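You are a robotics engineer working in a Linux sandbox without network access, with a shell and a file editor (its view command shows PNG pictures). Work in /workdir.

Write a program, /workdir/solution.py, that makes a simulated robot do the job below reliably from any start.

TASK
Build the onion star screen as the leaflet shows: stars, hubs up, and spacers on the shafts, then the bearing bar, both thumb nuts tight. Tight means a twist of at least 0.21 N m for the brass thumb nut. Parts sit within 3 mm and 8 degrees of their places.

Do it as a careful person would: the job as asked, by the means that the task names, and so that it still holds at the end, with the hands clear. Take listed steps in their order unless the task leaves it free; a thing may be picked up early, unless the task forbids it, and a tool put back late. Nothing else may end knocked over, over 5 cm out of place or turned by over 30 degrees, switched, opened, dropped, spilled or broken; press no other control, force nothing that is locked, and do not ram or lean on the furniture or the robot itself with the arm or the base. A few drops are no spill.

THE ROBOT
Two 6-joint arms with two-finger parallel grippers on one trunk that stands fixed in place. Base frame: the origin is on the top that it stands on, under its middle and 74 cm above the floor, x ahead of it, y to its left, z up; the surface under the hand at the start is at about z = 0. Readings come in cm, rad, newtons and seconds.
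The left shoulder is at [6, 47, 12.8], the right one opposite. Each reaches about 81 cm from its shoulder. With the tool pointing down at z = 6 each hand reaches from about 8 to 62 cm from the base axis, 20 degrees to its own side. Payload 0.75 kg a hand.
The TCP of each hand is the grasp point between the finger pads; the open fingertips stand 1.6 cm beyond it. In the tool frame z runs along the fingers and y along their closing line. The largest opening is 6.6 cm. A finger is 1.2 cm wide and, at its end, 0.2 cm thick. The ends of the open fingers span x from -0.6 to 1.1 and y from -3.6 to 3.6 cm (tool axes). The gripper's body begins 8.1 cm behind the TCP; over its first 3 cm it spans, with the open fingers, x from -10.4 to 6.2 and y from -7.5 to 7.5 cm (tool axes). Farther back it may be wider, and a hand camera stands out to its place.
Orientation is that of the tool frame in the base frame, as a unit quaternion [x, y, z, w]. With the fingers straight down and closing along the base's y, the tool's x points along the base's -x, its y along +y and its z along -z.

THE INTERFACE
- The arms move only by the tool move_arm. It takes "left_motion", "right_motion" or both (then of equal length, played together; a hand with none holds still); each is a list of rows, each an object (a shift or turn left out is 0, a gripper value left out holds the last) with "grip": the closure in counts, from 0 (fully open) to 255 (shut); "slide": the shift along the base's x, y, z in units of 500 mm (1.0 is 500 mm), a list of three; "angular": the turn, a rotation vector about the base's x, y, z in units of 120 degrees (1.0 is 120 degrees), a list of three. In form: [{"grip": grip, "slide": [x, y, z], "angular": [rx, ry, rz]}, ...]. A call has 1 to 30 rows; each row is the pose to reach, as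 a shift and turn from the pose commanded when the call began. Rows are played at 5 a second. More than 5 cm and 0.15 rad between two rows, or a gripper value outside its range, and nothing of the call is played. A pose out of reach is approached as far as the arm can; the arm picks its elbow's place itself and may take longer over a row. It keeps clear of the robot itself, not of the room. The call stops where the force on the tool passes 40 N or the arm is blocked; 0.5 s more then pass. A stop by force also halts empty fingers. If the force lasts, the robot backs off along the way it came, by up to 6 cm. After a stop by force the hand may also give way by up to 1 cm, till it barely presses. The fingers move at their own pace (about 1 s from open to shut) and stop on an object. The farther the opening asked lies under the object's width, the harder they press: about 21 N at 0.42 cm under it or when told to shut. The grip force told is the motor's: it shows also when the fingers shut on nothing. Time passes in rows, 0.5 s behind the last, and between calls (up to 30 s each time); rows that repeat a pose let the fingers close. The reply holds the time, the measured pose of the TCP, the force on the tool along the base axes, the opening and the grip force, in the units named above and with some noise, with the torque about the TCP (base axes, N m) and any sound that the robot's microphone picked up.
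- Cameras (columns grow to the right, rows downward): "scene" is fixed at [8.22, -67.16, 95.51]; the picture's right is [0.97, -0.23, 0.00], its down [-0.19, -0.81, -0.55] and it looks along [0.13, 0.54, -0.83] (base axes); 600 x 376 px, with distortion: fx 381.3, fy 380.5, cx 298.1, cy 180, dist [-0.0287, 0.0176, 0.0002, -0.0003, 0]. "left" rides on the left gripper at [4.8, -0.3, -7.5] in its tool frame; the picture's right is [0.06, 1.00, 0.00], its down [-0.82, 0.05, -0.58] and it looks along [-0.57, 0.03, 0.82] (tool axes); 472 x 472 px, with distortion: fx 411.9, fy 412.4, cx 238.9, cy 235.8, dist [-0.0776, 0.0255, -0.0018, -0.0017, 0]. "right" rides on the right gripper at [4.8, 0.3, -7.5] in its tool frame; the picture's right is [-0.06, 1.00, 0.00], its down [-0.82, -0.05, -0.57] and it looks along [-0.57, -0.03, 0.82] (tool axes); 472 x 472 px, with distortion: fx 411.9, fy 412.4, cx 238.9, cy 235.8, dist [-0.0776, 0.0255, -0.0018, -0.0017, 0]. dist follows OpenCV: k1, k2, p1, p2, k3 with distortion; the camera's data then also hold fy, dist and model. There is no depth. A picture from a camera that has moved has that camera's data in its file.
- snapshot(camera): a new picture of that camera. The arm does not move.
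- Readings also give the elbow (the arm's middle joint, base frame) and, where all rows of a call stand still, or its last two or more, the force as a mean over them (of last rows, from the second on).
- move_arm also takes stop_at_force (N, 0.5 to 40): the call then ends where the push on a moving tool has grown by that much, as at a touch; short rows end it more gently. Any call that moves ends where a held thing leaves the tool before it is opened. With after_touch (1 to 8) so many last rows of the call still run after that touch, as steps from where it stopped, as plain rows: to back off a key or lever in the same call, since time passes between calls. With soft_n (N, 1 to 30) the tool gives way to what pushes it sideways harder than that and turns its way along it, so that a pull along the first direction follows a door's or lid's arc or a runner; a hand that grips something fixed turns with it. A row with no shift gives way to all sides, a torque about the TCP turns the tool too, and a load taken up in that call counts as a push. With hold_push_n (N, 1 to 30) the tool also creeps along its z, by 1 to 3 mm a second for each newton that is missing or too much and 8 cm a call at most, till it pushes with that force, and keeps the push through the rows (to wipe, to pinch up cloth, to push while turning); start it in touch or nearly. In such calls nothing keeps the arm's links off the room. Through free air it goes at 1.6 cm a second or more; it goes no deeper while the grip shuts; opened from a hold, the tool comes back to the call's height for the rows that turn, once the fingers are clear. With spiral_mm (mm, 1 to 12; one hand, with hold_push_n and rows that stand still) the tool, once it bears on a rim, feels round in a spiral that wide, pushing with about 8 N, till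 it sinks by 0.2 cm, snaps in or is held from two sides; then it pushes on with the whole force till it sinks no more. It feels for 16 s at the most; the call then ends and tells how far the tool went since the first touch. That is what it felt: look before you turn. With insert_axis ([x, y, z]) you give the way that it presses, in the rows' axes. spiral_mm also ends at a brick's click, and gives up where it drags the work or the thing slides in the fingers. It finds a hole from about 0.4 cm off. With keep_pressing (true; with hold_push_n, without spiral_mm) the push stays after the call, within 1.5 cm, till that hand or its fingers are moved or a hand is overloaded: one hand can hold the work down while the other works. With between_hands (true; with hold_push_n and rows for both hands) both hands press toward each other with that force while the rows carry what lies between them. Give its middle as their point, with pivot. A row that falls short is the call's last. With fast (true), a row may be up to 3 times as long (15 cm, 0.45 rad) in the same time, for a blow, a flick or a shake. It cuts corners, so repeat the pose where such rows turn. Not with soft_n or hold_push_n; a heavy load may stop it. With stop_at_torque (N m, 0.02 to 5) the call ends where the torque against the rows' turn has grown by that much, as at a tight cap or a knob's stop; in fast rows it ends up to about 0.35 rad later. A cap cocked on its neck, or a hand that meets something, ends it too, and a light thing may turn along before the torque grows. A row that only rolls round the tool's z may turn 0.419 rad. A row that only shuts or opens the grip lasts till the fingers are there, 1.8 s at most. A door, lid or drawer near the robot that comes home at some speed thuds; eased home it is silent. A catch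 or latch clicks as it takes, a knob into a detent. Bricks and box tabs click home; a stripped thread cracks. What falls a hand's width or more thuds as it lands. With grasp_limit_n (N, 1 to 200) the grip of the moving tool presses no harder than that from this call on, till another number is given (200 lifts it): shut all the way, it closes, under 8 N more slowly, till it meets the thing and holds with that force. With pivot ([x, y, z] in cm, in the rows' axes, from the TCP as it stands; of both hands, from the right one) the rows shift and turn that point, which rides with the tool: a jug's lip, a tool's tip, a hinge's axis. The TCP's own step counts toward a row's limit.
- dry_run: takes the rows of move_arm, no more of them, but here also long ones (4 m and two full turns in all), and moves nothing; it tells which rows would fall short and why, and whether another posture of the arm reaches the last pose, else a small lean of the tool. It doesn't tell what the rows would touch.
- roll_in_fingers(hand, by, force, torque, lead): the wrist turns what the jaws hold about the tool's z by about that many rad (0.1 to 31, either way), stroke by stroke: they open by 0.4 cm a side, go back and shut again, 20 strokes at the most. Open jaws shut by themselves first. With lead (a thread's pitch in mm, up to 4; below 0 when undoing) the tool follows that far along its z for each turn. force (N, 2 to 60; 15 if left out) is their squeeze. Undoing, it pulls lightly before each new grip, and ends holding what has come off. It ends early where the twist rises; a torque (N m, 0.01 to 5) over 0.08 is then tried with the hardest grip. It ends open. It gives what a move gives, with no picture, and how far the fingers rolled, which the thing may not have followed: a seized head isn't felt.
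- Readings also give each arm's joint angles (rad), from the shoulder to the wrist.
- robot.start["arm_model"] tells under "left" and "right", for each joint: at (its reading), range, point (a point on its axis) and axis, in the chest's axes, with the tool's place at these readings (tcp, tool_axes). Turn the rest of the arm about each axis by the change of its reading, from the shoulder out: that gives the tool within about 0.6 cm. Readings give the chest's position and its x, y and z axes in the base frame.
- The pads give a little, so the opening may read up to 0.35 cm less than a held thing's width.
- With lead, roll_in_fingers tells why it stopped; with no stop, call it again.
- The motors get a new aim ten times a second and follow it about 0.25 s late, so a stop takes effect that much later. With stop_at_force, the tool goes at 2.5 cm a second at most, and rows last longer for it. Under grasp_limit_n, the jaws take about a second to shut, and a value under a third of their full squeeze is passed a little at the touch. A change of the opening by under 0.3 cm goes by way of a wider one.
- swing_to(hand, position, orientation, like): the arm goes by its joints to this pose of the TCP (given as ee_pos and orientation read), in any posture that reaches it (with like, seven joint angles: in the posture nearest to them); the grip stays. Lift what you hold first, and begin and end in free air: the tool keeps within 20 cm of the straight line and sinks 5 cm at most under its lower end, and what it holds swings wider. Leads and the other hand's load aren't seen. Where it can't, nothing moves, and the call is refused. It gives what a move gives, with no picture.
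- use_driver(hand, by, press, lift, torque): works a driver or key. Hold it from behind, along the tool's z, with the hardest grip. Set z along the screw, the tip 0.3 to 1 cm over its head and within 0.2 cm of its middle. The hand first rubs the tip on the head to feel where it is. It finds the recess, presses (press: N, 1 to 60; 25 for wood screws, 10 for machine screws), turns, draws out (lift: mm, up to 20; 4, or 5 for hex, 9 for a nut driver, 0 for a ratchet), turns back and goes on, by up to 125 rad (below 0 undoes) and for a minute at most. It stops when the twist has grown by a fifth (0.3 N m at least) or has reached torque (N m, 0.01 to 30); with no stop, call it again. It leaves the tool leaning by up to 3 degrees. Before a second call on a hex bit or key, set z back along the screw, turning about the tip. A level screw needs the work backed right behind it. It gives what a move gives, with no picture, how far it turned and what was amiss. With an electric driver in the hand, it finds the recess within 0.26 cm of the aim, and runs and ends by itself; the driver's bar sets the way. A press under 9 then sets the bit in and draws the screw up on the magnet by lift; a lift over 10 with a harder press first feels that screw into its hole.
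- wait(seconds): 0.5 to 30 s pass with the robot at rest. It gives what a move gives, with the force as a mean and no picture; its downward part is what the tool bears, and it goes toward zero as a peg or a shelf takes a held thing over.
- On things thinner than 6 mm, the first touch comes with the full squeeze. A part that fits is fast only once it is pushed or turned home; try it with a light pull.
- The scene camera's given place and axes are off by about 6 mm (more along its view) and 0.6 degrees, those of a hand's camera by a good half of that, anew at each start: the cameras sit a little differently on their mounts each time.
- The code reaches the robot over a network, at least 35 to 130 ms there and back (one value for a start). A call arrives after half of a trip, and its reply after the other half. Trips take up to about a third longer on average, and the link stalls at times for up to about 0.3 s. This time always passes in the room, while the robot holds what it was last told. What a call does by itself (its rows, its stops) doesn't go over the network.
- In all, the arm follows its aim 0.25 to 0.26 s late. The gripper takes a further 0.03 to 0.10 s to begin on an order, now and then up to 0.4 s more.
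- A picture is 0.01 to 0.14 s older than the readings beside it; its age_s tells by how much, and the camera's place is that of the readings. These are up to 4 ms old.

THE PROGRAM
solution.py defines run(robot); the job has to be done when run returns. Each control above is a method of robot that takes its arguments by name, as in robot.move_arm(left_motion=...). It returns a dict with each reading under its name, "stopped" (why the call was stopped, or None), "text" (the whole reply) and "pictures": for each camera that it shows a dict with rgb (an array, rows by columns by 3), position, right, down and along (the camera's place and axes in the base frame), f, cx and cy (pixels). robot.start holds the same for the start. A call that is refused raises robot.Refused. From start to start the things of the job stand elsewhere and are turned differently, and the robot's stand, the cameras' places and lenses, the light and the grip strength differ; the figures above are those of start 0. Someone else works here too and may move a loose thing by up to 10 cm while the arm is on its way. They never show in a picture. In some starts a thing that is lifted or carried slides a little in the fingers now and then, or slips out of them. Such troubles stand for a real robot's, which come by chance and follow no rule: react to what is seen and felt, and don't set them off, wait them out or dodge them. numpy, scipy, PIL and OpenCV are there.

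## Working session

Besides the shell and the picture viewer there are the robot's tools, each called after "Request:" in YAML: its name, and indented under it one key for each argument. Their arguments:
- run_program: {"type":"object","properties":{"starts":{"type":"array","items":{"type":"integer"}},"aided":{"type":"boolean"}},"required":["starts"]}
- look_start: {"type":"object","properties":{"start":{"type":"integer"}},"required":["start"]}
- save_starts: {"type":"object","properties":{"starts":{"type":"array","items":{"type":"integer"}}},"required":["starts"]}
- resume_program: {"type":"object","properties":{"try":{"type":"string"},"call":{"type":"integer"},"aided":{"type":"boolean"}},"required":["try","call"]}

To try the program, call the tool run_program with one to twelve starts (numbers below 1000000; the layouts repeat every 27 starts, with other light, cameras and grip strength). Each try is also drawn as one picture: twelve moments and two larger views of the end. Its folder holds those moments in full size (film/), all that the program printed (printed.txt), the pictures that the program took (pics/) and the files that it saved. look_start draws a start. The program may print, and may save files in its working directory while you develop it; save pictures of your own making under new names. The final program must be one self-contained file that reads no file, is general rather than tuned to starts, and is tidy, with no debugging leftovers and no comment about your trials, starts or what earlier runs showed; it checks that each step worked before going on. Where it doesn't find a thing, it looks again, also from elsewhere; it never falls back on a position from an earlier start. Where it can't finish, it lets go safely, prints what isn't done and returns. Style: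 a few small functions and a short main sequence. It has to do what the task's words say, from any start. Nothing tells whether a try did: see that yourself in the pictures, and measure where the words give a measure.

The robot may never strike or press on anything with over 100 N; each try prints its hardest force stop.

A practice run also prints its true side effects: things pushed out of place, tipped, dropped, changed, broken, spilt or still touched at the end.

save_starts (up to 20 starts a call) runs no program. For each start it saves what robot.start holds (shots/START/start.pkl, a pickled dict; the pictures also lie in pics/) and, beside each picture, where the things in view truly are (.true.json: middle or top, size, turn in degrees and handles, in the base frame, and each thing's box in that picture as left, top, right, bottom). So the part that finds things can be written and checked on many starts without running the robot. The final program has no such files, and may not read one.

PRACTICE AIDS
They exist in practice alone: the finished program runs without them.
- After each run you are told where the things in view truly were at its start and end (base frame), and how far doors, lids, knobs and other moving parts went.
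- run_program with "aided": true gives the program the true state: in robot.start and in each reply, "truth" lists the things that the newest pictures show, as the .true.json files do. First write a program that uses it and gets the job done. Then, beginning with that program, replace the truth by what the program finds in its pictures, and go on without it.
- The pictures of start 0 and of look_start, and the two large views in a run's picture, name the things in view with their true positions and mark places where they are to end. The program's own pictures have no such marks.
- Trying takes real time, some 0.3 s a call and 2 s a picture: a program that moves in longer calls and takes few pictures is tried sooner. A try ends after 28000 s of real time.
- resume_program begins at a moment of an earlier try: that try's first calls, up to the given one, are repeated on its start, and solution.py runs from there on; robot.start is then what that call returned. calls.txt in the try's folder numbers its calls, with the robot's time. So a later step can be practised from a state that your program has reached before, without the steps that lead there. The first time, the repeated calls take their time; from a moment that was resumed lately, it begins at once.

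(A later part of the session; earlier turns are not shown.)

```bash
cd /workdir && cat src/a_geo.py src/b_fit.py src/c_shapes.py src/d_arm.py
```

```text
import itertools
from contextlib import suppress
from copy import copy
from dataclasses import dataclass, replace
from functools import cache, partial

import cv2
import numpy as np
from numpy.linalg import inv, norm
from scipy import ndimage
from scipy.optimize import least_squares
from scipy.spatial.transform import Rotation

# ---------------------------------------------------------------- poses (4 x 4, in cm and rad)

DEG = np.pi / 180
UP = np.array([0.0, 0.0, 1.0])


def shift(x=0.0, y=0.0, z=0.0):
    pose = np.eye(4)
    pose[:3, 3] = x, y, z
    return pose


def turn_x(angle):
    c, s = np.cos(angle), np.sin(angle)
    return np.array([[1, 0, 0, 0], [0, c, -s, 0], [0, s, c, 0], [0, 0, 0, 1]])


def turn_y(angle):
    c, s = np.cos(angle), np.sin(angle)
    return np.array([[c, 0, s, 0], [0, 1, 0, 0], [-s, 0, c, 0], [0, 0, 0, 1]])


def turn_z(angle):
    c, s = np.cos(angle), np.sin(angle)
    return np.array([[c, -s, 0, 0], [s, c, 0, 0], [0, 0, 1, 0], [0, 0, 0, 1]])


def from_twist(twist):
    pose = shift(*twist[:3])
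    pose[:3, :3] = cv2.Rodrigues(np.asarray(twist[3:6], float))[0]
    return pose


def to_twist(pose):
    return np.r_[pose[:3, 3], Rotation.from_matrix(pose[:3, :3]).as_rotvec()]


def apply(pose, points):
    return np.asarray(points) @ pose[:3, :3].T + pose[:3, 3]


def raised(pose, height):
    return shift(z=height) @ pose


def yaw_of(pose):
    return np.arctan2(-pose[0, 1], pose[1, 1])


def lean_of(pose):
    return np.arccos(np.clip(pose[2, 2], -1, 1))


def wrap(angle, period=2 * np.pi):
    return (angle + period / 2) % period - period / 2


def pointing(heading, tilt=0.0):
    """Tool turned to the heading, its fingers swung forward from straight down by the tilt."""
    return turn_z(heading) @ turn_y(np.pi - tilt)


def aiming(eye, target, heading):
    """Tool pose that has the hand camera at the eye, seeing the target between the fingertips."""
    upright = pointing(heading)
    swing = Rotation.align_vectors(np.subtract(target, eye), apply(upright, [-0.45, 0, 0.89]))[0]
    return from_twist(np.r_[eye, swing.as_rotvec()]) @ upright @ shift(-4.8, 0, 7.5)


# ---------------------------------------------------------------- kinematics

UPPER_ARM, FOREARM, HAND, CRANK = 30.585, 30.0, 19.97, 0.19596
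JOINT_LOW = np.array([-2.9, -1.7, 0.55, -2.0, 0.2, -2.95])
JOINT_HIGH = np.array([2.9, 1.18, 2.95, 2.0, 2.15, 2.95])
FRICTION_LAG = np.array([1.0, 10.0, 8.0, 0.5, 5.0, 1.0]) / 1000


def forward(shoulder, q):
    return (shift(*shoulder) @ turn_z(q[0]) @ turn_y(q[1] + CRANK) @ shift(z=UPPER_ARM)
            @ turn_y(q[2] - CRANK) @ shift(z=FOREARM) @ turn_z(q[3]) @ turn_y(q[4])
            @ turn_z(q[5]) @ shift(z=HAND))


def wrist_of(shoulder, pose):
    return pose[:3, 3] - HAND * pose[:3, 2] - shoulder


def inverse(shoulder, pose):
    x, y, z = wrist_of(shoulder, pose)
    cosine = (x * x + y * y + z * z - UPPER_ARM ** 2 - FOREARM ** 2) / (2 * UPPER_ARM * FOREARM)
    bend = np.arccos(np.clip(cosine, -1, 1))
    waist = np.arctan2(y, x)
    upper = np.arctan2(np.hypot(x, y), z) - np.arctan2(FOREARM * np.sin(bend), UPPER_ARM + FOREARM * np.cos(bend))
    m = (turn_z(waist) @ turn_y(upper + bend)).T @ pose
    return np.array([waist, upper - CRANK, bend + CRANK, np.arctan2(m[1, 2], m[0, 2]),
                     lean_of(m), np.arctan2(m[2, 1], -m[2, 0])])



# ---------------------------------------------------------------- fitting outlines to pictures
# An outline is an array of edge points. Each row holds a place, the edge's direction and the
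# colour that is stronger on its left as the camera sees it (ANY where that isn't known).

ANY = np.zeros(3)
BRIGHT = np.ones(3) / 3
YELLOW = np.array([0.5, 0.5, -1.0])
ORANGE = np.array([0.6, 0.0, -0.6])
GREEN = np.array([-0.6, 1.0, -0.4])


@dataclass
class Fit:
    pose: np.ndarray
    support: float
    information: np.ndarray


class View:
    """A hand camera's picture, scaled so that the table is white, and the pose of that camera."""

    def __init__(self, picture, camera, white):
        self.picture, self.camera = picture, camera
        self.image = cv2.GaussianBlur((picture["rgb"] / white).astype(np.float32), (0, 0), 0.8)
        self.open = np.zeros(self.image.shape[:2], np.uint8)
        self.open[3:-3, 3:-3] = 1

    def project(self, points, pose=np.eye(4)):
        local = apply(inv(self.camera) @ pose, points)
        x, y = np.moveaxis(local[..., :2] / np.maximum(local[..., 2:], 0.01), -1, 0)
        lens = self.picture
        k1, k2, p1, p2, _ = lens["dist"]
        r2 = np.minimum(x * x + y * y, 2.0)
        gain = 1 + k1 * r2 + k2 * r2 * r2 + np.clip(2 * p1 * y + 2 * p2 * x, -0.1, 0.1)
        return np.stack([lens["f"] * (x * gain + p2 * r2) + lens["cx"],
                         lens["fy"] * (y * gain + p1 * r2) + lens["cy"]], -1)

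    def without(self, points, pose):
        """This view less the part of the picture that a convex body hides."""
        view, hull = copy(self), cv2.convexHull(self.project(points, pose).clip(-5000, 5000).astype(np.int32))
        view.open = cv2.polylines(cv2.fillConvexPoly(self.open.copy(), hull, 0), [hull], True, 0, 10)
        return view

    def shows(self, pixels):
        column, row = np.moveaxis(pixels.clip(0, len(self.open) - 1).astype(int), -1, 0)
        return self.open[row, column] > 0

    def colours(self, pixels):
        return cv2.remap(self.image, pixels.astype(np.float32), None, cv2.INTER_LINEAR,
                         borderMode=cv2.BORDER_REPLICATE)

    def match(self, shape, pose, reach):
        """For each edge point in view: its place, the picture's edge nearest to it, its normal, found or not."""
        edges = shape((inv(pose) @ self.camera)[:3, 3])
        pixels = self.project(edges[:, :3], pose)
        along = self.project(edges[:, :3] + 0.01 * edges[:, 3:6], pose) - pixels
        along /= norm(along, axis=1, keepdims=True) + 1e-12
        left = along[:, ::-1] * [1, -1]
        steps = np.arange(-reach - 1, reach + 1.01, 0.5)
        line = pixels[:, None] + left[:, None] * steps[:, None]
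        profile = sum(self.colours(line + k * along[:, None]) for k in (-1.5, 0, 1.5)) / 3
        slope = (profile[:, 2:] - profile[:, :-2]) / (0.3 + 0.7 * profile[:, 1:-1].mean(2, keepdims=True))
        rise = np.where(edges[:, 6:].any(1, keepdims=True), (slope * edges[:, None, 6:]).sum(2),
                        norm(slope, axis=2) / 2)
        peaks = (rise[:, 1:-1] >= rise[:, 2:]) & (rise[:, 1:-1] > rise[:, :-2]) & (rise[:, 1:-1] > 0.016)
        merit = peaks * rise[:, 1:-1] * np.exp(-(steps[2:-2] / reach) ** 2)
        best = merit.argmax(1)
        before, top, after = (rise[np.arange(len(best)), best + k] for k in range(3))
        offset = steps[best + 2] + 0.25 * (before - after) / np.minimum(before - 2 * top + after, -1e-9)
        targets = pixels + left * offset[:, None]
        shown, found = self.shows(pixels), peaks.any(1) & self.shows(targets)
        return edges[shown, :3], targets[shown], left[shown], found[shown]

    def fit(self, shape, guess, spread, reaches):
        """Move a shape onto the picture's edges. The spread tells how far off the guess may be, in its own axes."""
        pose, stiffness = guess, np.diag(1 / np.square(spread))
        for reach in reaches:
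            points, targets, left, found = self.match(shape, pose, reach)
            if found.sum() < 10:
                return Fit(guess, 0.0, np.zeros((6, 6)))
            for _ in range(3):
                misses = np.array([((self.project(points, pose @ from_twist(nudge)) - targets) * left).sum(1)[found]
                                   for nudge in np.eye(7, 6) * 1e-4])
                miss, slopes = misses[6], (misses[:6] - misses[6]) / 1e-4
                weighted = slopes / (1 + (4 * miss / reach) ** 2) / (0.5 * reach) ** 2
                information = weighted @ slopes.T
                pull = weighted @ miss + stiffness @ to_twist(inv(guess) @ pose)
                pose = pose @ from_twist(-np.linalg.solve(information + stiffness, pull))
        return Fit(pose, np.exp(-miss ** 2 / 2).sum() / len(found), information)


def straight(start, end, count, colour=ANY):
    start, span = np.array(start, float), np.subtract(end, start)
    places = start + span * (np.arange(count)[:, None] + 0.5) / count
    return np.c_[places, np.tile(np.r_[span / norm(span), colour], (count, 1))]


def arc(y, z, radius, count, colour=ANY, first=0.0, last=2 * np.pi):
    angles = first + (last - first) * (np.arange(count) + 0.5) / count
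    c, s = np.cos(angles), np.sin(angles)
    return np.c_[radius * c, y + radius * s, np.full(count, z), -s, c, np.zeros(count), np.tile(colour, (count, 1))]


def chain(corners, z, gap, colour=ANY):
    return np.vstack([straight((*a, z), (*b, z), max(1, round(norm(np.subtract(b, a)) / gap)), colour)
                      for a, b in zip(corners, corners[1:])])


def hexagon(radius, y=0.0):
    return [(radius * np.cos(k * np.pi / 3), y + radius * np.sin(k * np.pi / 3)) for k in range(7)]


def facing(edges, eye):
    return (eye[0] - edges[:, 0]) * edges[:, 4] > (eye[1] - edges[:, 1]) * edges[:, 3]


def at_level(edges, z, eye):
    moved = edges.copy()
    moved[:, 2] = z
    moved[:, 3:6] *= 1 if eye[2] > z else -1
    return moved


def silhouette(rim, foot, eye):
    """The stretches of a prism's top rim and of its foot that border on what lies behind it."""
    near, top = facing(rim, eye), rim[0, 2]
    return np.vstack([at_level(rim[near != (eye[2] > top)], top, eye), at_level(rim[near == (eye[2] > foot)], foot, eye)])


def on_end(edges, foot, eye):
    """Edges that a prism has on both ends, on the end that the eye sees."""
    level = np.clip(eye[2], foot, edges[0, 2])
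    return at_level(edges, level, eye) if abs(eye[2] - level) > 0.2 * norm(eye) else edges[:0]


def flanks(y, radius, foot, top, eye, count, colour=ANY):
    bearing = np.arctan2(eye[1] - y, eye[0])
    half = np.arccos(min(1.0, radius / np.hypot(eye[1] - y, eye[0])))
    right, left = ((radius * np.cos(a), y + radius * np.sin(a)) for a in (bearing + half, bearing - half))
    count = count if half > 1 else 0
    return np.vstack([straight((*right, foot), (*right, top), count, colour),
                      straight((*left, top), (*left, foot), count, colour)])


def unhidden(edges, eye, cylinders):
    """The edge points that none of the upright cylinders (y, radius, foot, top) hides."""
    for y, radius, foot, top in cylinders:
        ray, origin = eye - edges[:, :3], edges[:, :2] - [0, y]
        low, high = np.sort([np.clip((z - edges[:, 2]) / ray[:, 2], 0, 1) for z in (foot, top)], 0)
        nearest = np.clip(-(origin * ray[:, :2]).sum(1) / (ray[:, :2] ** 2).sum(1), low, high)
        edges = edges[(high < 1e-4) | (norm(origin + nearest[:, None] * ray[:, :2], axis=1) > radius)]
    return edges


# ---------------------------------------------------------------- the kit
# Each thing has its origin under its middle. Hexagons have a corner on x; frame and bar run along y.

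SHAFTS, POSTS = (-5.9, 0.0, 5.9), (-11.8, 11.8)
COLLAR_TOP, HEX_TOP, POST_TOP, SHAFT_TOP, STUD_TOP = 1.81, 12.27, 12.97, 14.2, 14.97
HUB_HEIGHT, BAR_HEIGHT, NUT_HEIGHT, REST_HEIGHT = 2.2, 0.8, 1.6, 1.4
BASE_CORNERS = np.array([(1, -1), (1, 1), (-1, 1), (-1, -1), (1, -1)]) * [4.43, 13.44]
BASE_RIM = chain(BASE_CORNERS, 1.35, 0.5, YELLOW)
UPRIGHTS = ([(y, 0.66, 1.9, HEX_TOP) for y in SHAFTS] + [(y, 0.42, HEX_TOP, 14.0) for y in SHAFTS]
            + [(y, 0.74, 1.4, 12.9) for y in POSTS] + [(y, 0.34, POST_TOP, 14.9) for y in POSTS])
STAR_ARM = np.array([(0.98, -1.24), (1.8, -1.35), (2.57, -1.22), (3.28, -0.81), (3.8, -0.24), (4.1, 0.36),
                     (3.77, 0.57), (3.29, -0.04), (2.75, -0.4), (2.13, -0.51), (1.57, -0.3)])
STAR_ARMS = [STAR_ARM @ turn_z(k * np.pi / 3)[:2, :2] for k in range(6)]
STAR_RIM = np.vstack([chain(corners, 1.11, 0.3) for corners in STAR_ARMS])
BORE = chain(hexagon(0.845), HUB_HEIGHT, 0.12, -BRIGHT)
NUT_KNURL = chain([(1.45 + 0.05 * np.cos(18 * angle)) * turn_z(angle)[:2, 0]
                   for angle in np.linspace(0, 2 * np.pi, 109)], NUT_HEIGHT, 1)
BAR_RIM = np.vstack([chain(np.array(side) * k, BAR_HEIGHT, 0.5, BRIGHT) for k in (1, -1)
                     for side in ([(2.0, -12.5), (2.0, 12.5)], [(1, 13.5), (-1, 13.5)])])
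BAR_HOLES = np.vstack([arc(y, BAR_HEIGHT, 0.525, 16, -BRIGHT) for y in SHAFTS]
                      + [arc(y, BAR_HEIGHT, 0.43, 12, -BRIGHT) for y in POSTS])
LEAFLET = np.array([(19.5, 21, 33.8), (0, 21, 0), (0, -21, 0), (19.5, -21, 33.8), (19.5, -21, 0), (19.5, 21, 0)])
FINGER = np.array([(-0.15, 0, 1.65), (0.9, 0, 1.65), (0.9, 0.2, 1.65), (2.05, 2.85, -4.5),
                   (-2.3, 0.6, -4.5), (-4, 1, -9), (-2, 5, -6)])


def base_shape(eye):
    collars = [silhouette(arc(y, COLLAR_TOP, 1.685, 28, -YELLOW), 1.35, eye) for y in SHAFTS]
    return unhidden(np.vstack([silhouette(BASE_RIM, 0.0, eye)] + collars), eye, UPRIGHTS)


def frame_shape(eye):
    edges = [flanks(y, 0.48, 13.0, 13.9, eye, 4) for y in SHAFTS]
    edges += [straight((*corner, 2.2), (*corner, 12.1), 12) for y in SHAFTS for corner in hexagon(0.81, y)[:6]]
    edges += [chain(hexagon(0.81, y), HEX_TOP, 0.3) for y in SHAFTS]
    for y in POSTS:
        edges += [flanks(y, 0.79, 2.0, 12.8, eye, 20), flanks(y, 0.39, 13.4, 14.8, eye, 5), arc(y, POST_TOP, 0.79, 14)]
    return np.vstack([base_shape(eye), unhidden(np.vstack(edges), eye, UPRIGHTS)])


def star_outline(colour, eye):
    arms = unhidden(silhouette(STAR_RIM, 0.1, eye), eye, [(0, 1.5, 0, HUB_HEIGHT)])
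    arms[:, 6:] = colour
    hub = arc(0, 2.15, 1.48, 40)
    return np.vstack([arms, hub[~facing(hub, eye) & (eye[2] > 0)]])


def spacer_outline(eye):
    return np.vstack([silhouette(arc(0, 2.13, 1.49, 60, -BRIGHT), 0.06, eye), flanks(0, 1.49, 0.2, 2.0, eye, 6, -BRIGHT)])


def nut_outline(eye):
    return silhouette(arc(0, NUT_HEIGHT, 1.44, 70, YELLOW), 0.48, eye)


def nut_shape(eye):
    """The knurled band, the hole, and the boss under the band."""
    if abs(eye[2]) > 0.5 * norm(eye):
        seen, far = (NUT_HEIGHT, 0.5) if eye[2] > 0 else (0.5, NUT_HEIGHT)
        side = NUT_KNURL[NUT_KNURL[:, :2] @ eye[:2] > 2.1 + 0.45 * norm(eye[:2])]
        band = [at_level(NUT_KNURL, seen, eye), at_level(side, far, eye)]
    else:
        band = [nut_outline(eye), flanks(0, 1.48, 0.55, 1.55, eye, 8, YELLOW)]
    boss = unhidden(arc(0, 0.0, 0.78, 40), eye, [(0, 1.45, 0.48, NUT_HEIGHT), (0, 0.72, 0.02, 0.48)])
    return np.vstack(band + [boss, on_end(arc(0, NUT_HEIGHT, 0.428, 30), 0.0, eye)])


def with_holes(outline, holes):
    return outline, lambda eye: np.vstack([outline(eye), on_end(holes, 0.0, eye)])


def bar_outline(eye):
    return np.vstack([BAR_RIM] + [arc(y, BAR_HEIGHT, 0.925, 24, ORANGE) for y in SHAFTS])


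def block(xs, ys, zs, gap=0.9):
    """Points on the faces of a box."""
    ticks = [np.linspace(low, high, int(np.ceil((high - low) / gap)) + 1) for low, high in (xs, ys, zs)]
    points = np.stack(np.meshgrid(*ticks), -1).reshape(-1, 3)
    return points[((points == points.min(0)) | (points == points.max(0))).any(1)]


BASE_PLATE = block(*BASE_CORNERS[[3, 1]].T, (0, 0), 0.13)


def drum(radius, foot, top, gap, bore=0.0):
    """Points that fill a cylinder."""
    return np.vstack([arc(0, z, ring, int(2 * np.pi * ring / gap) + 1)[:, :3] for ring in np.arange(radius, bore, -gap)
                      for z in np.linspace(foot, top, int((top - foot) / gap / 2) + 2)])


def star_solid():
    arm = np.array([(x, y, z) for x, y, z in np.mgrid[1:4.2:0.15, -1.4:0.6:0.15, 0.1:1.1:0.3].reshape(3, -1).T
                    if cv2.pointPolygonTest(STAR_ARM.astype(np.float32), (x, y), True) > 0.03])
    return np.vstack([apply(turn_z(k * np.pi / 3), arm) for k in range(6)] + [drum(1.4, 0.1, 2.1, 0.15)])


@cache
def hand_body(opening):
    """Points on the hand, in the tool frame."""
    finger = np.vstack([block((-0.3 - 2.3 * t, 0.95 + 2.0 * t), (0.5 * t, 0.25 + 2.55 * t), (z, z))
                        for z in np.linspace(1.65, -7, 12) for t in [min(1, (1.65 - z) / 6.15)]]) + [0, opening / 2, 0]
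    return np.vstack([finger, finger * [1, -1, 1], block((-3.5, 3), (-7.4, 7.4), (-9.8, -7)),
                      block((3, 6.2), (-1.2, 1.2), (-9.2, -7)), block((-11, -3.5), (-2.8, 2.8), (-13.5, -9.4)),
                      block((-3.5, 3.5), (-3.5, 3.5), (-23, -9.8), 1.8)])


# ---------------------------------------------------------------- one arm

WIDE_OPEN = 6.6
ELBOW_ROOM = 51.0
SLACK = np.zeros(6)


class Trouble(Exception):
    """A step didn't work."""


def camera_pose(picture):
    axes = Rotation.from_matrix(np.c_[picture["right"], picture["down"], picture["along"]])
    return from_twist(np.r_[picture["position"], axes.as_rotvec()])


class Arm:
    """Moves an arm in true poses. Its errors are six joint offsets, six joint gains and the camera mount's twist."""

    def __init__(self, robot, side):
        self.robot, self.side = robot, side
        self.shoulder = np.add(robot.start["arm_model"][side]["point"][1], robot.start["chest position"]).round(1)
        self.sign = np.sign(self.shoulder[1])
        self.posture = np.array([-self.sign, 0.6, 1.0, 0.0, 1.4, 0.0])
        self.errors = np.zeros(18)
        self.white = np.full(3, 150.0)
        self.way, self.holding, self.parted_at = SLACK, False, None
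        self.note(robot.start)
        self.given_mount = inv(self.reading) @ camera_pose(robot.start["pictures"][side])
        self.goal, self.asked = self.joints(), self.reading[:3, :3]
        self.shunned = []

    def note(self, reply):
        turn = Rotation.from_quat(reply[self.side + "_orientation"])
        self.reading = from_twist(np.r_[reply[self.side + "_ee_pos"], turn.as_rotvec()])
        self.width = reply[self.side + "_width"]
        self.force = np.array(reply[self.side + "_contact_force"])
        self.parted_at = self.reading if self.holding else self.parted_at
        self.holding = self.width > 0.25 and reply[self.side + "_grasp_force"] > 5
        self.reply = reply
        for k in reply:  # DEBUG
            if not k.startswith(('left', 'right', 'chest', 'pictures', 'text', 'time', 'stopped', 'arm_model', 'truth')): print('KEY', k, reply[k], reply['time'])  # DEBUG
        return reply

    def offsets(self, q):
        return self.errors[:6] + self.errors[6:12] * (q - self.posture)

    def joints(self, reading=None):
        q = inverse(self.shoulder, self.reading if reading is None else reading)
        return q + self.offsets(q)

    def pose(self, reading=None):
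        return forward(self.shoulder, self.joints(reading))

    def aim(self):
        return forward(self.shoulder, self.goal)

    def mount(self):
        return self.given_mount @ from_twist(self.errors[12:])

    def rebase(self, share=1.0):
        """Count further moves from where the arm has got to."""
        self.goal = self.goal + share * (self.joints() - self.goal)

    def command(self):
        """The pose to ask for: each joint leads its goal by as much as friction will hold it back."""
        return forward(self.shoulder, self.goal - self.offsets(self.goal) + FRICTION_LAG * self.way)

    def play(self, path, opening=None, way=None, **options):
        """Run through a list of joint angles. False if the arm was stopped or fell short."""
        for first in range(0, len(path), 30):
            rows, start, before = [], self.command(), (self.goal, self.way)
            skew = self.asked @ start[:3, :3].T
            for q in path[first:first + 30]:
                self.way = np.clip(self.way + (q - self.goal) / 0.0005, -1, 1) if way is None else way
                self.goal = q
                pose = self.command()
                rows.append({"slide": list((pose - start)[:3, 3] / 50),
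                             "angular": list(skew @ to_twist(pose @ inv(start))[3:] / (120 * DEG))})
                if opening is not None:
                    rows[-1]["grip"] = round(255 * (1 - opening / WIDE_OPEN))
            try:
                self.note(self.robot.move_arm(**{self.side + "_motion": rows}, **options))
            except self.robot.Refused as refusal:
                self.goal, self.way = before
                raise Trouble(f"a move was refused ({refusal})") from refusal
            self.asked = skew @ pose[:3, :3]
            MOVES.append(dict(side=self.side, start=start, end=pose, goal=self.goal, way=self.way, joints=self.joints(), rows=len(rows), pic=len(LOG), tag=[sys._getframe(k).f_code.co_name for k in (1, 2, 3)], reply={k.replace(self.side + '_', ''): v for k, v in self.reply.items() if k.startswith((self.side, 'time', 'stopped'))}))  # DEBUG
            if self.reply["stopped"] or "out of reach" in self.reply["text"]:
                print('STOP', self.side, (self.reply['stopped'] or self.reply['text'].split('out of reach')[1][:200]).split(';')[0][11:], self.reply['time'], self.pose()[:3, 3].round(2), self.force)  # DEBUG
                self.way, self.asked = SLACK, self.reading[:3, :3]
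                self.rebase()
                return False
        return True

    def leeway(self, pose):
        """How far the joints are from their limits at a pose; below 0 where it is out of reach."""
        q = inverse(self.shoulder, pose)
        read = q - self.offsets(q)
        elbow_y = self.shoulder[1] + UPPER_ARM * np.sin(q[1] + CRANK) * np.sin(q[0])
        return min(*(read - JOINT_LOW), *(JOINT_HIGH - read), (ELBOW_ROOM - elbow_y) / 20)

    def line(self, poses, stride):
        """Joint angles along straight lines through the poses, in rows that are a stride apart at most."""
        path, ahead = [self.goal], [inverse(self.shoulder, pose) for pose in poses]
        while ahead:
            here, there = forward(self.shoulder, path[-1]), forward(self.shoulder, ahead[0])
            step = to_twist(inv(here) @ there)
            rows = max(norm(step[:3]) / stride, norm(step[3:]) / 0.08)
            count = np.ceil(rows)
            if rows < 1.15:
                path.append(ahead.pop(0))
            else:
                between = forward(self.shoulder, path[-1] + (ahead[0] - path[-1]) / count)
                between[:3, 3] = (here + (there - here) / count)[:3, 3]
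                ahead.insert(0, inverse(self.shoulder, between))
            if len(path) + len(ahead) > 400:
                raise Trouble("the way is out of reach")
        return path[1:] + path[-1:]

    def move(self, *poses, stride=2.6, **options):
        return self.play(self.line(poses, stride), **options)

    def grip(self, opening, **options):
        self.play([self.goal] * 4, opening, **options)

    def settle(self, pose, tolerance, points=((0, 0, 1.6),)):
        """Come down on a pose in free air, again and again, until the points of the tool are where they should be."""
        for attempt in range(10):
            self.move(raised(pose, 0.6), raised(pose, 0.6), raised(pose, 0.3), pose, stride=1.5)
            miss = apply(self.pose(), points) - apply(pose, points)
            if norm(miss * [1, 1, 0.35], axis=1).max() < tolerance:
                break
            self.rebase(0.35 if attempt else 0.7)
        dbg('settle', attempt + 1, miss)  # DEBUG

    def view(self, picture, reading, width):
        reading = reading.copy()
        reading[:3, :3] = (camera_pose(picture) @ inv(self.given_mount))[:3, :3]
        view = View(picture, self.pose(reading) @ self.mount(), self.white)
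        view.reading, view.width = reading, width
        for side in (1, -1):
            view = view.without((FINGER + [0, width / 2, 0]) * [1, side, 1], self.pose(reading))
        return view

    def look(self):
        picture = self.robot.snapshot(camera=self.side)["pictures"][self.side]
        LOG.append(dict(side=self.side, picture=picture, reading=self.reading, width=self.width, errors=self.errors.copy(), white=self.white, given=self.given_mount, tag=sys._getframe(1).f_code.co_name, truth=TRUTH[0]))  # DEBUG
        return self.view(picture, self.reading, self.width)
import sys, pickle  # DEBUG
LOG, NOTE, MOVES = [], [''], []  # DEBUG
def dbg(*a):  # DEBUG
    print('  [%d]' % len(LOG), *[np.round(x, 2).tolist() if isinstance(x, (np.ndarray, float, np.floating)) else x for x in a])  # DEBUG
def brief(p):  # DEBUG
    t = to_twist(p @ turn_z(-yaw_of(p))); return np.r_[t[:3], (t[3:5] / DEG).round(1), round(yaw_of(p) / DEG, 1)]  # DEBUG
```

```bash
cd /workdir && cat src/e_find.py src/f_cal.py src/g_world.py
```

```text
# ---------------------------------------------------------------- finding things by colour and shape

CELL = 0.2


def grid_of(radius):
    ticks = CELL * np.arange(-round(radius / CELL), round(radius / CELL) + 1)
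    return np.stack(np.meshgrid(ticks, ticks, [0.0], indexing="ij"), -1)[:, :, 0]


def ramp(value, low, high):
    return np.clip((value - low) / (high - low), 0, 1)


def likeness(colours, name):
    """How much each pixel looks like the named stuff, from 0 to 1."""
    red, green, blue = np.moveaxis(np.log(colours + 0.03), -1, 0)
    warm, yellow = red - green, green - blue
    if name == "frame":
        return ramp(yellow, 0.08, 0.22) * ramp(abs(warm - 0.12), 0.3, 0.2)
    if name == "orange star":
        return ramp(warm, 0.3, 0.5)
    if name == "green star":
        return ramp(-warm, 0.2, 0.4)
    if name == "spacer":
        return ramp(colours.max(-1), 0.65, 0.48) * ramp(abs(warm) + abs(yellow), 0.45, 0.3)
    if name == "thumb nut":
        return ramp(yellow, 0.15, 0.35) * ramp(abs(warm - 0.2), 0.32, 0.22)
    return ramp(red - blue, 0.3, 0.6)


def shadow(solid, ray):
    """A kernel that weighs what a solid hides of a level plane, seen along the ray, against the margin round that."""
    cells = ((solid - solid[:, 2:] * ray / ray[2])[:, :2] / CELL).round().astype(int)
    size = abs(cells).max() + 7
    free = np.ones((2 * size + 1, 2 * size + 1), np.uint8)
    free[tuple(cells.T + size)] = 0
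    gap = cv2.distanceTransform(free, cv2.DIST_L2, 3)
    inside, margin = gap == 0, (gap > 1) & (gap < 7)
    return (inside / inside.sum() - margin / margin.sum()).astype(np.float32) / 2


def spots(view, name, solid, around, radius, yaws):
    """Poses round a place, best first, at which a solid of the named stuff seems to be; each with its score."""
    grid = grid_of(radius + abs(solid).max() + 1)
    pixels = view.project(grid + around)
    evidence = ((2 * likeness(view.colours(pixels), name) - 1) * view.shows(pixels)).astype(np.float32)
    kernels = [shadow(apply(turn_z(yaw), solid), around - view.camera[:3, 3]) for yaw in yaws]
    scores = [cv2.filter2D(evidence, -1, kernel, borderType=cv2.BORDER_CONSTANT) for kernel in kernels]
    best, turn = np.max(scores, 0) * (abs(grid).max(-1) < radius), np.argmax(scores, 0)
    peaks = zip(*np.nonzero((best == ndimage.maximum_filter(best, 21)) & (best > 0.2)))
    return [(best[at], shift(*around + grid[at]) @ turn_z(yaws[turn[at]])) for at in sorted(peaks, key=lambda at: -best[at])]


@dataclass(eq=False)
class Kind:
    """A sort of part. Its solid is what shows its colour, its bulk the room that it needs. It looks the same
    after a turn by its period, and the fingertips hold it across its width at one of its grip heights."""
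    name: str
    outline: object
    shape: object
    solid: np.ndarray
    bulk: np.ndarray
    period: float = 60 * DEG
    height: float = HUB_HEIGHT
    width: float = 3.0
    grip_heights: tuple = (1.5,)

    @property
    def middle(self):
        return self.height / 2 * UP

    @property
    def overturned(self):
        return shift(z=self.height) @ turn_y(np.pi)


STAR_BULK = np.vstack([drum(4.1, 0, 1.15, 0.4), drum(1.5, 0, HUB_HEIGHT, 0.4)])
BUSHES = np.vstack([drum(0.85, BAR_HEIGHT, BAR_HEIGHT, 0.1, 0.5) + [0, y, 0] for y in SHAFTS])
ORANGE_STAR = Kind("orange star", *with_holes(partial(star_outline, ORANGE), BORE), star_solid(), STAR_BULK)
GREEN_STAR = Kind("green star", *with_holes(partial(star_outline, GREEN), BORE), star_solid(), STAR_BULK)
SPACER = Kind("spacer", *with_holes(spacer_outline, BORE), drum(1.4, 0.1, 2.1, 0.15), drum(1.5, 0, HUB_HEIGHT, 0.4),
              grip_heights=(0.8, 1.5))
NUT = Kind("thumb nut", nut_outline, nut_shape, np.vstack([drum(0.7, 0.1, 0.4, 0.15), drum(1.35, 0.6, 1.5, 0.15)]),
           drum(1.5, 0, NUT_HEIGHT, 0.4), 20 * DEG, NUT_HEIGHT, grip_heights=(0.4, 0.9))
BAR = Kind("bearing bar", *with_holes(bar_outline, BAR_HOLES), BUSHES, block((-2, 2), (-13.5, 13.5), (0, BAR_HEIGHT), 0.5),
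           180 * DEG, BAR_HEIGHT, 4.0, (-0.2, 0.15))
STARS, ROUND = (ORANGE_STAR, GREEN_STAR), (SPACER, NUT)
KIT = {ORANGE_STAR: 6, GREEN_STAR: 2, SPACER: 7, NUT: 2, BAR: 1}


@dataclass(eq=False)
class Part:
    """A fallen part is one that doesn't stand upright on the table."""
    kind: Kind
    pose: np.ndarray
    support: float = 1.0
    fallen: bool = False

    @property
    def middle(self):
        return apply(self.pose, self.kind.middle)

    @property
    def upright(self):
        return lean_of(self.pose) < 40 * DEG

    @property
    def resting(self):
        """The pose, raised as far as the part seems to be sunk into the table."""
        return raised(self.pose, max(0.0, -apply(self.pose, self.kind.bulk)[:, 2].min()))

    def distance(self, other):
        return norm(self.middle - other.middle)


def fit_part(view, kind, guess, spread, span=1.3):
    """Fit the outline first, then the whole shape. A round outline leaves the turn open, so several are tried."""
    turns = kind.period * np.array([0, 0.25, -0.25, 0.5] if kind in ROUND else [0])
    scale = view.picture["f"] / norm((view.camera - guess)[:3, 3])
    reaches = [max(2, round(scale * min(span, step))) for step in (1.3, 0.7, 0.35, 0.2, 0.1, 0.05)]
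    rough = view.fit(kind.outline, guess, spread[:5] + [0.002] if kind in ROUND else spread, reaches[:4]).pose
    fits = [view.fit(kind.shape, rough @ turn_z(turn), spread, reaches[3:]) for turn in turns]
    return max(fits, key=lambda fit: fit.support)


def patches(view, kind, level):
    """The scores and poses of what looks like a part of the kind with its middle at that level."""
    height, slope = view.camera[2, 3] - level, -view.camera[2, 2]
    if height < 6 or slope < 0.3:
        return []
    yaws = [0.0] if kind in ROUND else np.arange(0, kind.period - 0.01, 5 * DEG)
    return spots(view, kind.name, kind.solid - kind.middle, apply(view.camera, height / slope * UP), 0.75 * height + 3, yaws)


def find_standing(view, kind):
    """The parts of a kind that stand on the table. A nut looks much the same when it is upside down."""
    parts, spread = [], [1, 1, 0.6, 0.1, 0.004, 0.3] if kind is BAR else [1, 1, 0.2, 0.004, 0.004, 0.3]
    for score, spot in patches(view, kind, kind.middle[2] + REST_HEIGHT * (kind is BAR)):
        if score > (0.3 if kind is BAR else 0.4):
            guess = spot @ shift(*-kind.middle)
            fit = upright = fit_part(view, kind, guess, spread)
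            if kind is NUT:
                overturned = fit_part(view, kind, guess @ kind.overturned, spread)
                fit = overturned if overturned.support > upright.support + 0.03 else upright
            DET.append((kind.name, score, upright.support, fit.pose, overturned.support if kind is NUT else 0))  # DEBUG
            parts += [Part(kind, fit.pose, fit.support * score, fit is not upright)] * bool(fit.support > 0.65)
    return parts
DET = []  # DEBUG


def guesses_at(view, kind, place):
    """The likeliest poses for a part that lies any way up with its middle near a place."""
    leans = {BAR: [0], SPACER: range(0, 91, 30)}.get(kind, range(0, 181, 30))
    spins = [0] if kind in ROUND else (0, 5, 10) if kind is BAR else (0, 15, 30, 45)
    guesses = []
    for lean, spin, yaw in itertools.product(leans, spins, range(0, 360, 30)):
        turn = turn_y(lean * DEG) @ turn_z(spin * DEG) @ shift(*-kind.middle)
        if lean % 180 or yaw * DEG < kind.period - 0.01:
            found = spots(view, kind.name, apply(turn, kind.solid), place, 2.5, [yaw * DEG, (yaw + 15) * DEG])
            guesses += [(score, spot @ turn) for score, spot in found]
    return [pose for _, pose in sorted(guesses, key=lambda guess: -guess[0])[:36 if kind in ROUND else 12]]


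def find_fallen(view, kind, guesses):
    """The part that fits best from any of the guesses, or None. From afar, edges fit more easily by chance."""
    fits = [fit_part(view, kind, guess, [0.7] * 3 + [0.3] * 3, span) for guess in guesses for span in (1.3, 0.2)]
    for fit in sorted(fits, key=lambda fit: -fit.support)[:1]:
        needed = 0.48 + 0.007 * norm((view.camera - fit.pose)[:3, 3])
        FAL.append((fit.support, view.shows(view.project(kind.solid, fit.pose)).mean(), fit.pose))  # DEBUG
        if fit.support > needed and view.shows(view.project(kind.solid, fit.pose)).mean() > 0.9:
            return Part(kind, fit.pose @ kind.overturned if kind is SPACER and fit.pose[2, 2] < 0 else fit.pose, 0.0, True)
    return None
FAL = []  # DEBUG


def find_leaflet(views):
    """The pose at which the leaflet's white margin is brightest against what lies beside it."""
    edge = np.vstack([straight(a, b, 16) for a, b in zip(LEAFLET[:3], LEAFLET[1:4])])
    inward = 0.45 * np.cross([-0.866, 0, 0.5], edge[:, 3:6])
    places = np.array(list(itertools.product(np.arange(44, 64, 0.4), np.arange(-14, 14, 0.4), [0])))
    yaws = np.arange(-3, 4) * DEG
    scores = np.zeros((len(yaws), len(places)))
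    for (row, yaw), view in itertools.product(enumerate(yaws), views):
        inner, outer = (view.project(places[:, None] + apply(turn_z(yaw), edge[:, :3] + k * inward)) for k in (1, -1))
        rise = (view.colours(inner) - view.colours(outer)).mean(-1)
        scores[row] += (rise.clip(-0.1, 0.25) * view.shows(inner) * view.shows(outer)).sum(1)
    row, place = np.unravel_index(scores.argmax(), scores.shape)
    return shift(*places[place]) @ turn_z(yaws[row])


# ---------------------------------------------------------------- calibration on the empty frame

CALIBRATION_EYES = [(26, 12, 34, 60), (22, 2, 32, 150), (16, 20, 32, 150), (37, 29, 27, 120),
                    (25, 36, 27, 0), (34, 10, 32, -30), (16, 14, 32, -30), (24, 18, 27, 60)]
ERROR_SPREAD = np.r_[[0.015, 0.01, 0.01, 0.05, 0.05, 0.05], [0.003] * 6, [0.4] * 3, [0.007] * 3]
MIDDLE = shift(31, 0, 0)


def sight_frame(view, known):
    if known is not None:
        return view.fit(frame_shape, known, [0.3] * 3 + [0.01] * 3, (4, 3, 2, 2))
    found = spots(view, "frame", BASE_PLATE, apply(MIDDLE, UP), 15, np.arange(-21, 22, 3) * DEG)
    guess = raised(found[0][1], -1) if found else MIDDLE
    return view.fit(base_shape, guess, [2] * 3 + [0.06] * 3, (24, 16, 10, 6, 4, 3))


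def table_colour(views):
    """The table fills most of the pictures and is less yellow than the wood, the leaflet and the walls."""
    pixels = np.vstack([view.picture["rgb"][view.open > 0][::20] for view in views]) + 1.0
    yellow = (pixels[:, 0] + pixels[:, 1]) / pixels[:, 2]
    return np.median(pixels[yellow <= np.percentile(yellow, 60)], 0)


def adjust(arms, frame, sightings):
    """The arms' errors and the frame's pose that explain best where the cameras saw the frame."""
    def misfit(values):
        for arm, errors in zip(arms, values[3:].reshape(2, -1)):
            arm.errors = errors * ERROR_SPREAD
        misses = [values[3:]]
        for arm, reading, seen, weight in sightings:
            miss = weight @ to_twist(inv(arm.pose(reading) @ arm.mount() @ seen) @ shift(*values[:2]) @ turn_z(values[2]))
            misses.append(miss / (1 + miss @ miss / 25) ** 0.3)
        return np.concatenate(misses)

    start = np.r_[frame[:2, 3], yaw_of(frame), np.ravel([arm.errors / ERROR_SPREAD for arm in arms])]
    values = least_squares(misfit, start, ftol=1e-4).x
    return shift(*values[:2]) @ turn_z(values[2]), norm(misfit(values)[36:].reshape(-1, 6), axis=1)


def calibrate(arms, shots):
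    """Set the arms' errors from pairs of arm and view. Gives the frame's pose, or None if too few views agree."""
    for arm in arms:
        arm.white = table_colour([view for owner, view in shots if owner is arm])
    frame = None
    for _ in range(3):
        sightings = []
        for arm, shot in shots:
            view = arm.view(shot.picture, shot.reading, shot.width)
            fit = sight_frame(view, frame)
            if fit.support > 0.55:
                doubt = inv(fit.information + 1e-3 * np.eye(6)) + np.diag(np.square([0.02, 0.02, 0.03] + [0.001] * 3))
                sightings.append((arm, view.reading, inv(view.camera) @ fit.pose, inv(np.linalg.cholesky(doubt))))
            SUP.append([fit.support] * 2)  # DEBUG
        frame, misses = adjust(arms, MIDDLE if frame is None else frame, sightings)
    print('cal', frame[:2, 3].round(2), round(yaw_of(frame) / DEG, 2), 'misses', np.sort(misses)[[len(misses) // 2, -3, -2, -1]].round(1), len(misses))  # DEBUG
    agreeing = [sighting[0] for sighting, miss in zip(sightings, misses) if miss < 6]
    return frame if all(agreeing.count(arm) >= 6 for arm in arms) else None
SUP = []  # DEBUG


# ---------------------------------------------------------------- what stands where

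MAP_CORNER = np.array([-20.0, -70.0, 0.0])
MAP = MAP_CORNER + CELL * np.stack(np.mgrid[:500, :700, :1], -1)[:, :, 0]
WALL_X, WALL_Y = 74.0, 58.5
MARGINS = (2.0, 1.0, 0.4)


class Bench:
    """The frame, the leaflet, the loose parts and the parts that are already fitted."""

    def __init__(self, arms, frame, leaflet):
        self.arms, self.frame, self.leaflet = arms, frame, leaflet
        self.loose, self.fitted, self.bar_rest, self.busy = [], [], None, arms[0]
        self.fixed = np.where((MAP[..., 0] > WALL_X) | (abs(MAP[..., 1]) > WALL_Y), 99.0, 0.0)
        x, y, _ = np.moveaxis(apply(inv(leaflet), MAP), -1, 0)
        self.fixed += (x > 0) * (abs(y) < LEAFLET[0, 1]) * (0.4 + x * LEAFLET[0, 2] / LEAFLET[0, 0])
        raise_disc(self.fixed, np.eye(4), 5.0, 99)
        for arm in arms:
            raise_disc(self.fixed, shift(*arm.shoulder[:2]), 11.3, 8.2)
            raise_disc(self.fixed, shift(*arm.shoulder[:2]), 6.5, 17.0)
        raise_box(self.fixed, frame, BASE_CORNERS[1], 1.35)
        raise_box(self.fixed, frame, (1.3, 16.0), 0.8)
        for y in SHAFTS + POSTS:
            raise_disc(self.fixed, frame @ shift(y=y), 0.8, POST_TOP)
            raise_disc(self.fixed, frame @ shift(y=y), 0.5, SHAFT_TOP if y in SHAFTS else STUD_TOP)

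    def relief(self, without=None):
        heights = self.fixed.copy()
        for y in () if self.bar_rest is None else (-8.5, 8.5):
            raise_box(heights, self.bar_rest @ shift(y=y), (3.3, 0.7), 0.0)
        for part in self.loose + self.fitted:
            if part is not without:
                points = apply(part.resting, part.kind.bulk)
                np.maximum.at(heights, cells_of(points), points[:, 2])
        return Relief(heights)

    def known(self, kind):
        return [part for part in self.loose + self.fitted if part.kind is kind]

    def missing(self):
        return [kind for kind in KIT if len(self.known(kind)) < KIT[kind]]

    def on_base(self, place):
        return (abs(apply(inv(self.frame), place)[:2]) < BASE_CORNERS[1]).all()

    def search(self, view, kind):
        """Take in the parts that stand on the table. Where there is one too many, it has been moved there."""
        seen = [part for part in find_standing(view.without(LEAFLET, self.leaflet), kind) if not self.on_base(part.middle)]
        for part in seen:
            others = [other for other in self.loose if other.kind is kind]
            former = [other for other in others if other.distance(part) < (1.8 if other.fallen else 2.5)]
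            if not former and kind not in self.missing():
                former = [other for other in others if other.distance(part) < 12 and min(map(other.distance, seen)) > 2.5]
            if (former or kind in self.missing()) and all(part.support > 0.8 * other.support for other in former):
                self.loose = [other for other in self.loose if other not in former] + [part]

    def suspects(self, view, kind):
        """The places on the table, on other parts or on the frame that show a kind's colour where none is known."""
        relief, eye = self.relief(), view.camera[:3, 3]
        found = sorted((patch for level in (1.3, 4, 7, 10, 13.3) for patch in patches(view, kind, level)), key=lambda patch: -patch[0])
        places = [spot[:3, 3] for _, spot in found if -3 < relief.overlap([(0, 0, 0)], spot, MARGINS[0]) < (15 if self.on_base(spot[:3, 3]) else 6)]
        return [place for place in places
                if all(norm(np.cross(place - eye, other.middle - eye)) > 1.2 * norm(place - eye) for other in self.known(kind))]

    def search_fallen(self, view, kind, guesses):
        """Take in and give the part that lies near one of the guesses, if it rests on something and is a new one."""
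        part = find_fallen(view, kind, guesses)
        borne = part and self.relief().overlap(kind.bulk, part.pose, MARGINS[1]) > -1.2 and (part.resting - part.pose)[2, 3] < 1.2
        if not borne or any(other.distance(part) < 1.8 for other in self.known(kind)):
            return None
        self.loose.append(part)
        return part


def cells_of(points):
    return tuple(((points - MAP_CORNER)[:, :2] / CELL).round().astype(int).clip(0, np.array(MAP.shape[:2]) - 1).T)


def near(pose, radius):
    low, high = (((pose[:2, 3] + k * radius - MAP_CORNER[:2]) / CELL).clip(0).astype(int) for k in (-1, 1))
    return np.s_[low[0]:high[0] + 2, low[1]:high[1] + 2]


def raise_disc(heights, pose, radius, top):
    area = near(pose, radius)
    inside = norm((MAP[area] - pose[:3, 3])[..., :2], axis=-1) < radius
    heights[area] = np.maximum(heights[area], inside * (pose[2, 3] + top))


def raise_box(heights, pose, half, top):
    area = near(pose, norm(half))
    inside = (abs(apply(turn_z(-yaw_of(pose)), MAP[area] - pose[:3, 3])[..., :2]) < half).all(-1)
    heights[area] = np.maximum(heights[area], inside * (pose[2, 3] + top))


class Relief:
    """The height of the obstacles over the table, with each of them widened by each of the margins."""

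    def __init__(self, heights):
        self.widened = {margin: cv2.dilate(heights.astype(np.float32),
                                           (norm(grid_of(margin), axis=-1) < margin + 0.01).astype(np.uint8))
                        for margin in MARGINS}

    def overlap(self, body, pose, margin):
        """How far a body must be raised from the pose to be free; below 0, how far it can sink."""
        points = apply(pose, body)
        return (self.widened[margin][cells_of(points)] - points[:, 2]).max()

    def route(self, arm, pose, body):
        """Poses that lead the arm to the pose, over whatever stands in the way."""
        start, end = arm.goal, inverse(arm.shoulder, pose)
        sweep = norm(apply(pose, body) - apply(arm.pose(), body), axis=1).max() + 8 * abs(end - start)[5]
        legs = int(sweep / 4) + 2
        share = np.linspace(0, 1, 6 * legs + 1)[:, None]
        for margin, tuck in itertools.product(MARGINS, (0, 0.25, 0.5, -0.3)):
            joints = start + share * (end - start) + tuck * np.sin(np.pi * share) * [0, -0.7, 1, 0, -0.5, 0]
            poses = [forward(arm.shoulder, q) for q in joints]
            lifts = [max(0.0, self.overlap(body, between, margin) + 0.6 * margin) for between in poses]
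            lifts = ndimage.maximum_filter1d(lifts, 13)[::6]
            lifts = np.minimum(np.maximum.accumulate(lifts), np.maximum.accumulate(lifts[::-1])[::-1])
            way = [raised(between, lift) for between, lift in zip(poses[::6], lifts)]
            if lifts.max() < 20 and min(map(arm.leeway, way)) > min(0.0, arm.leeway(poses[0])) - 0.04:
                return way + way[-1:] + [pose]
        return None
```

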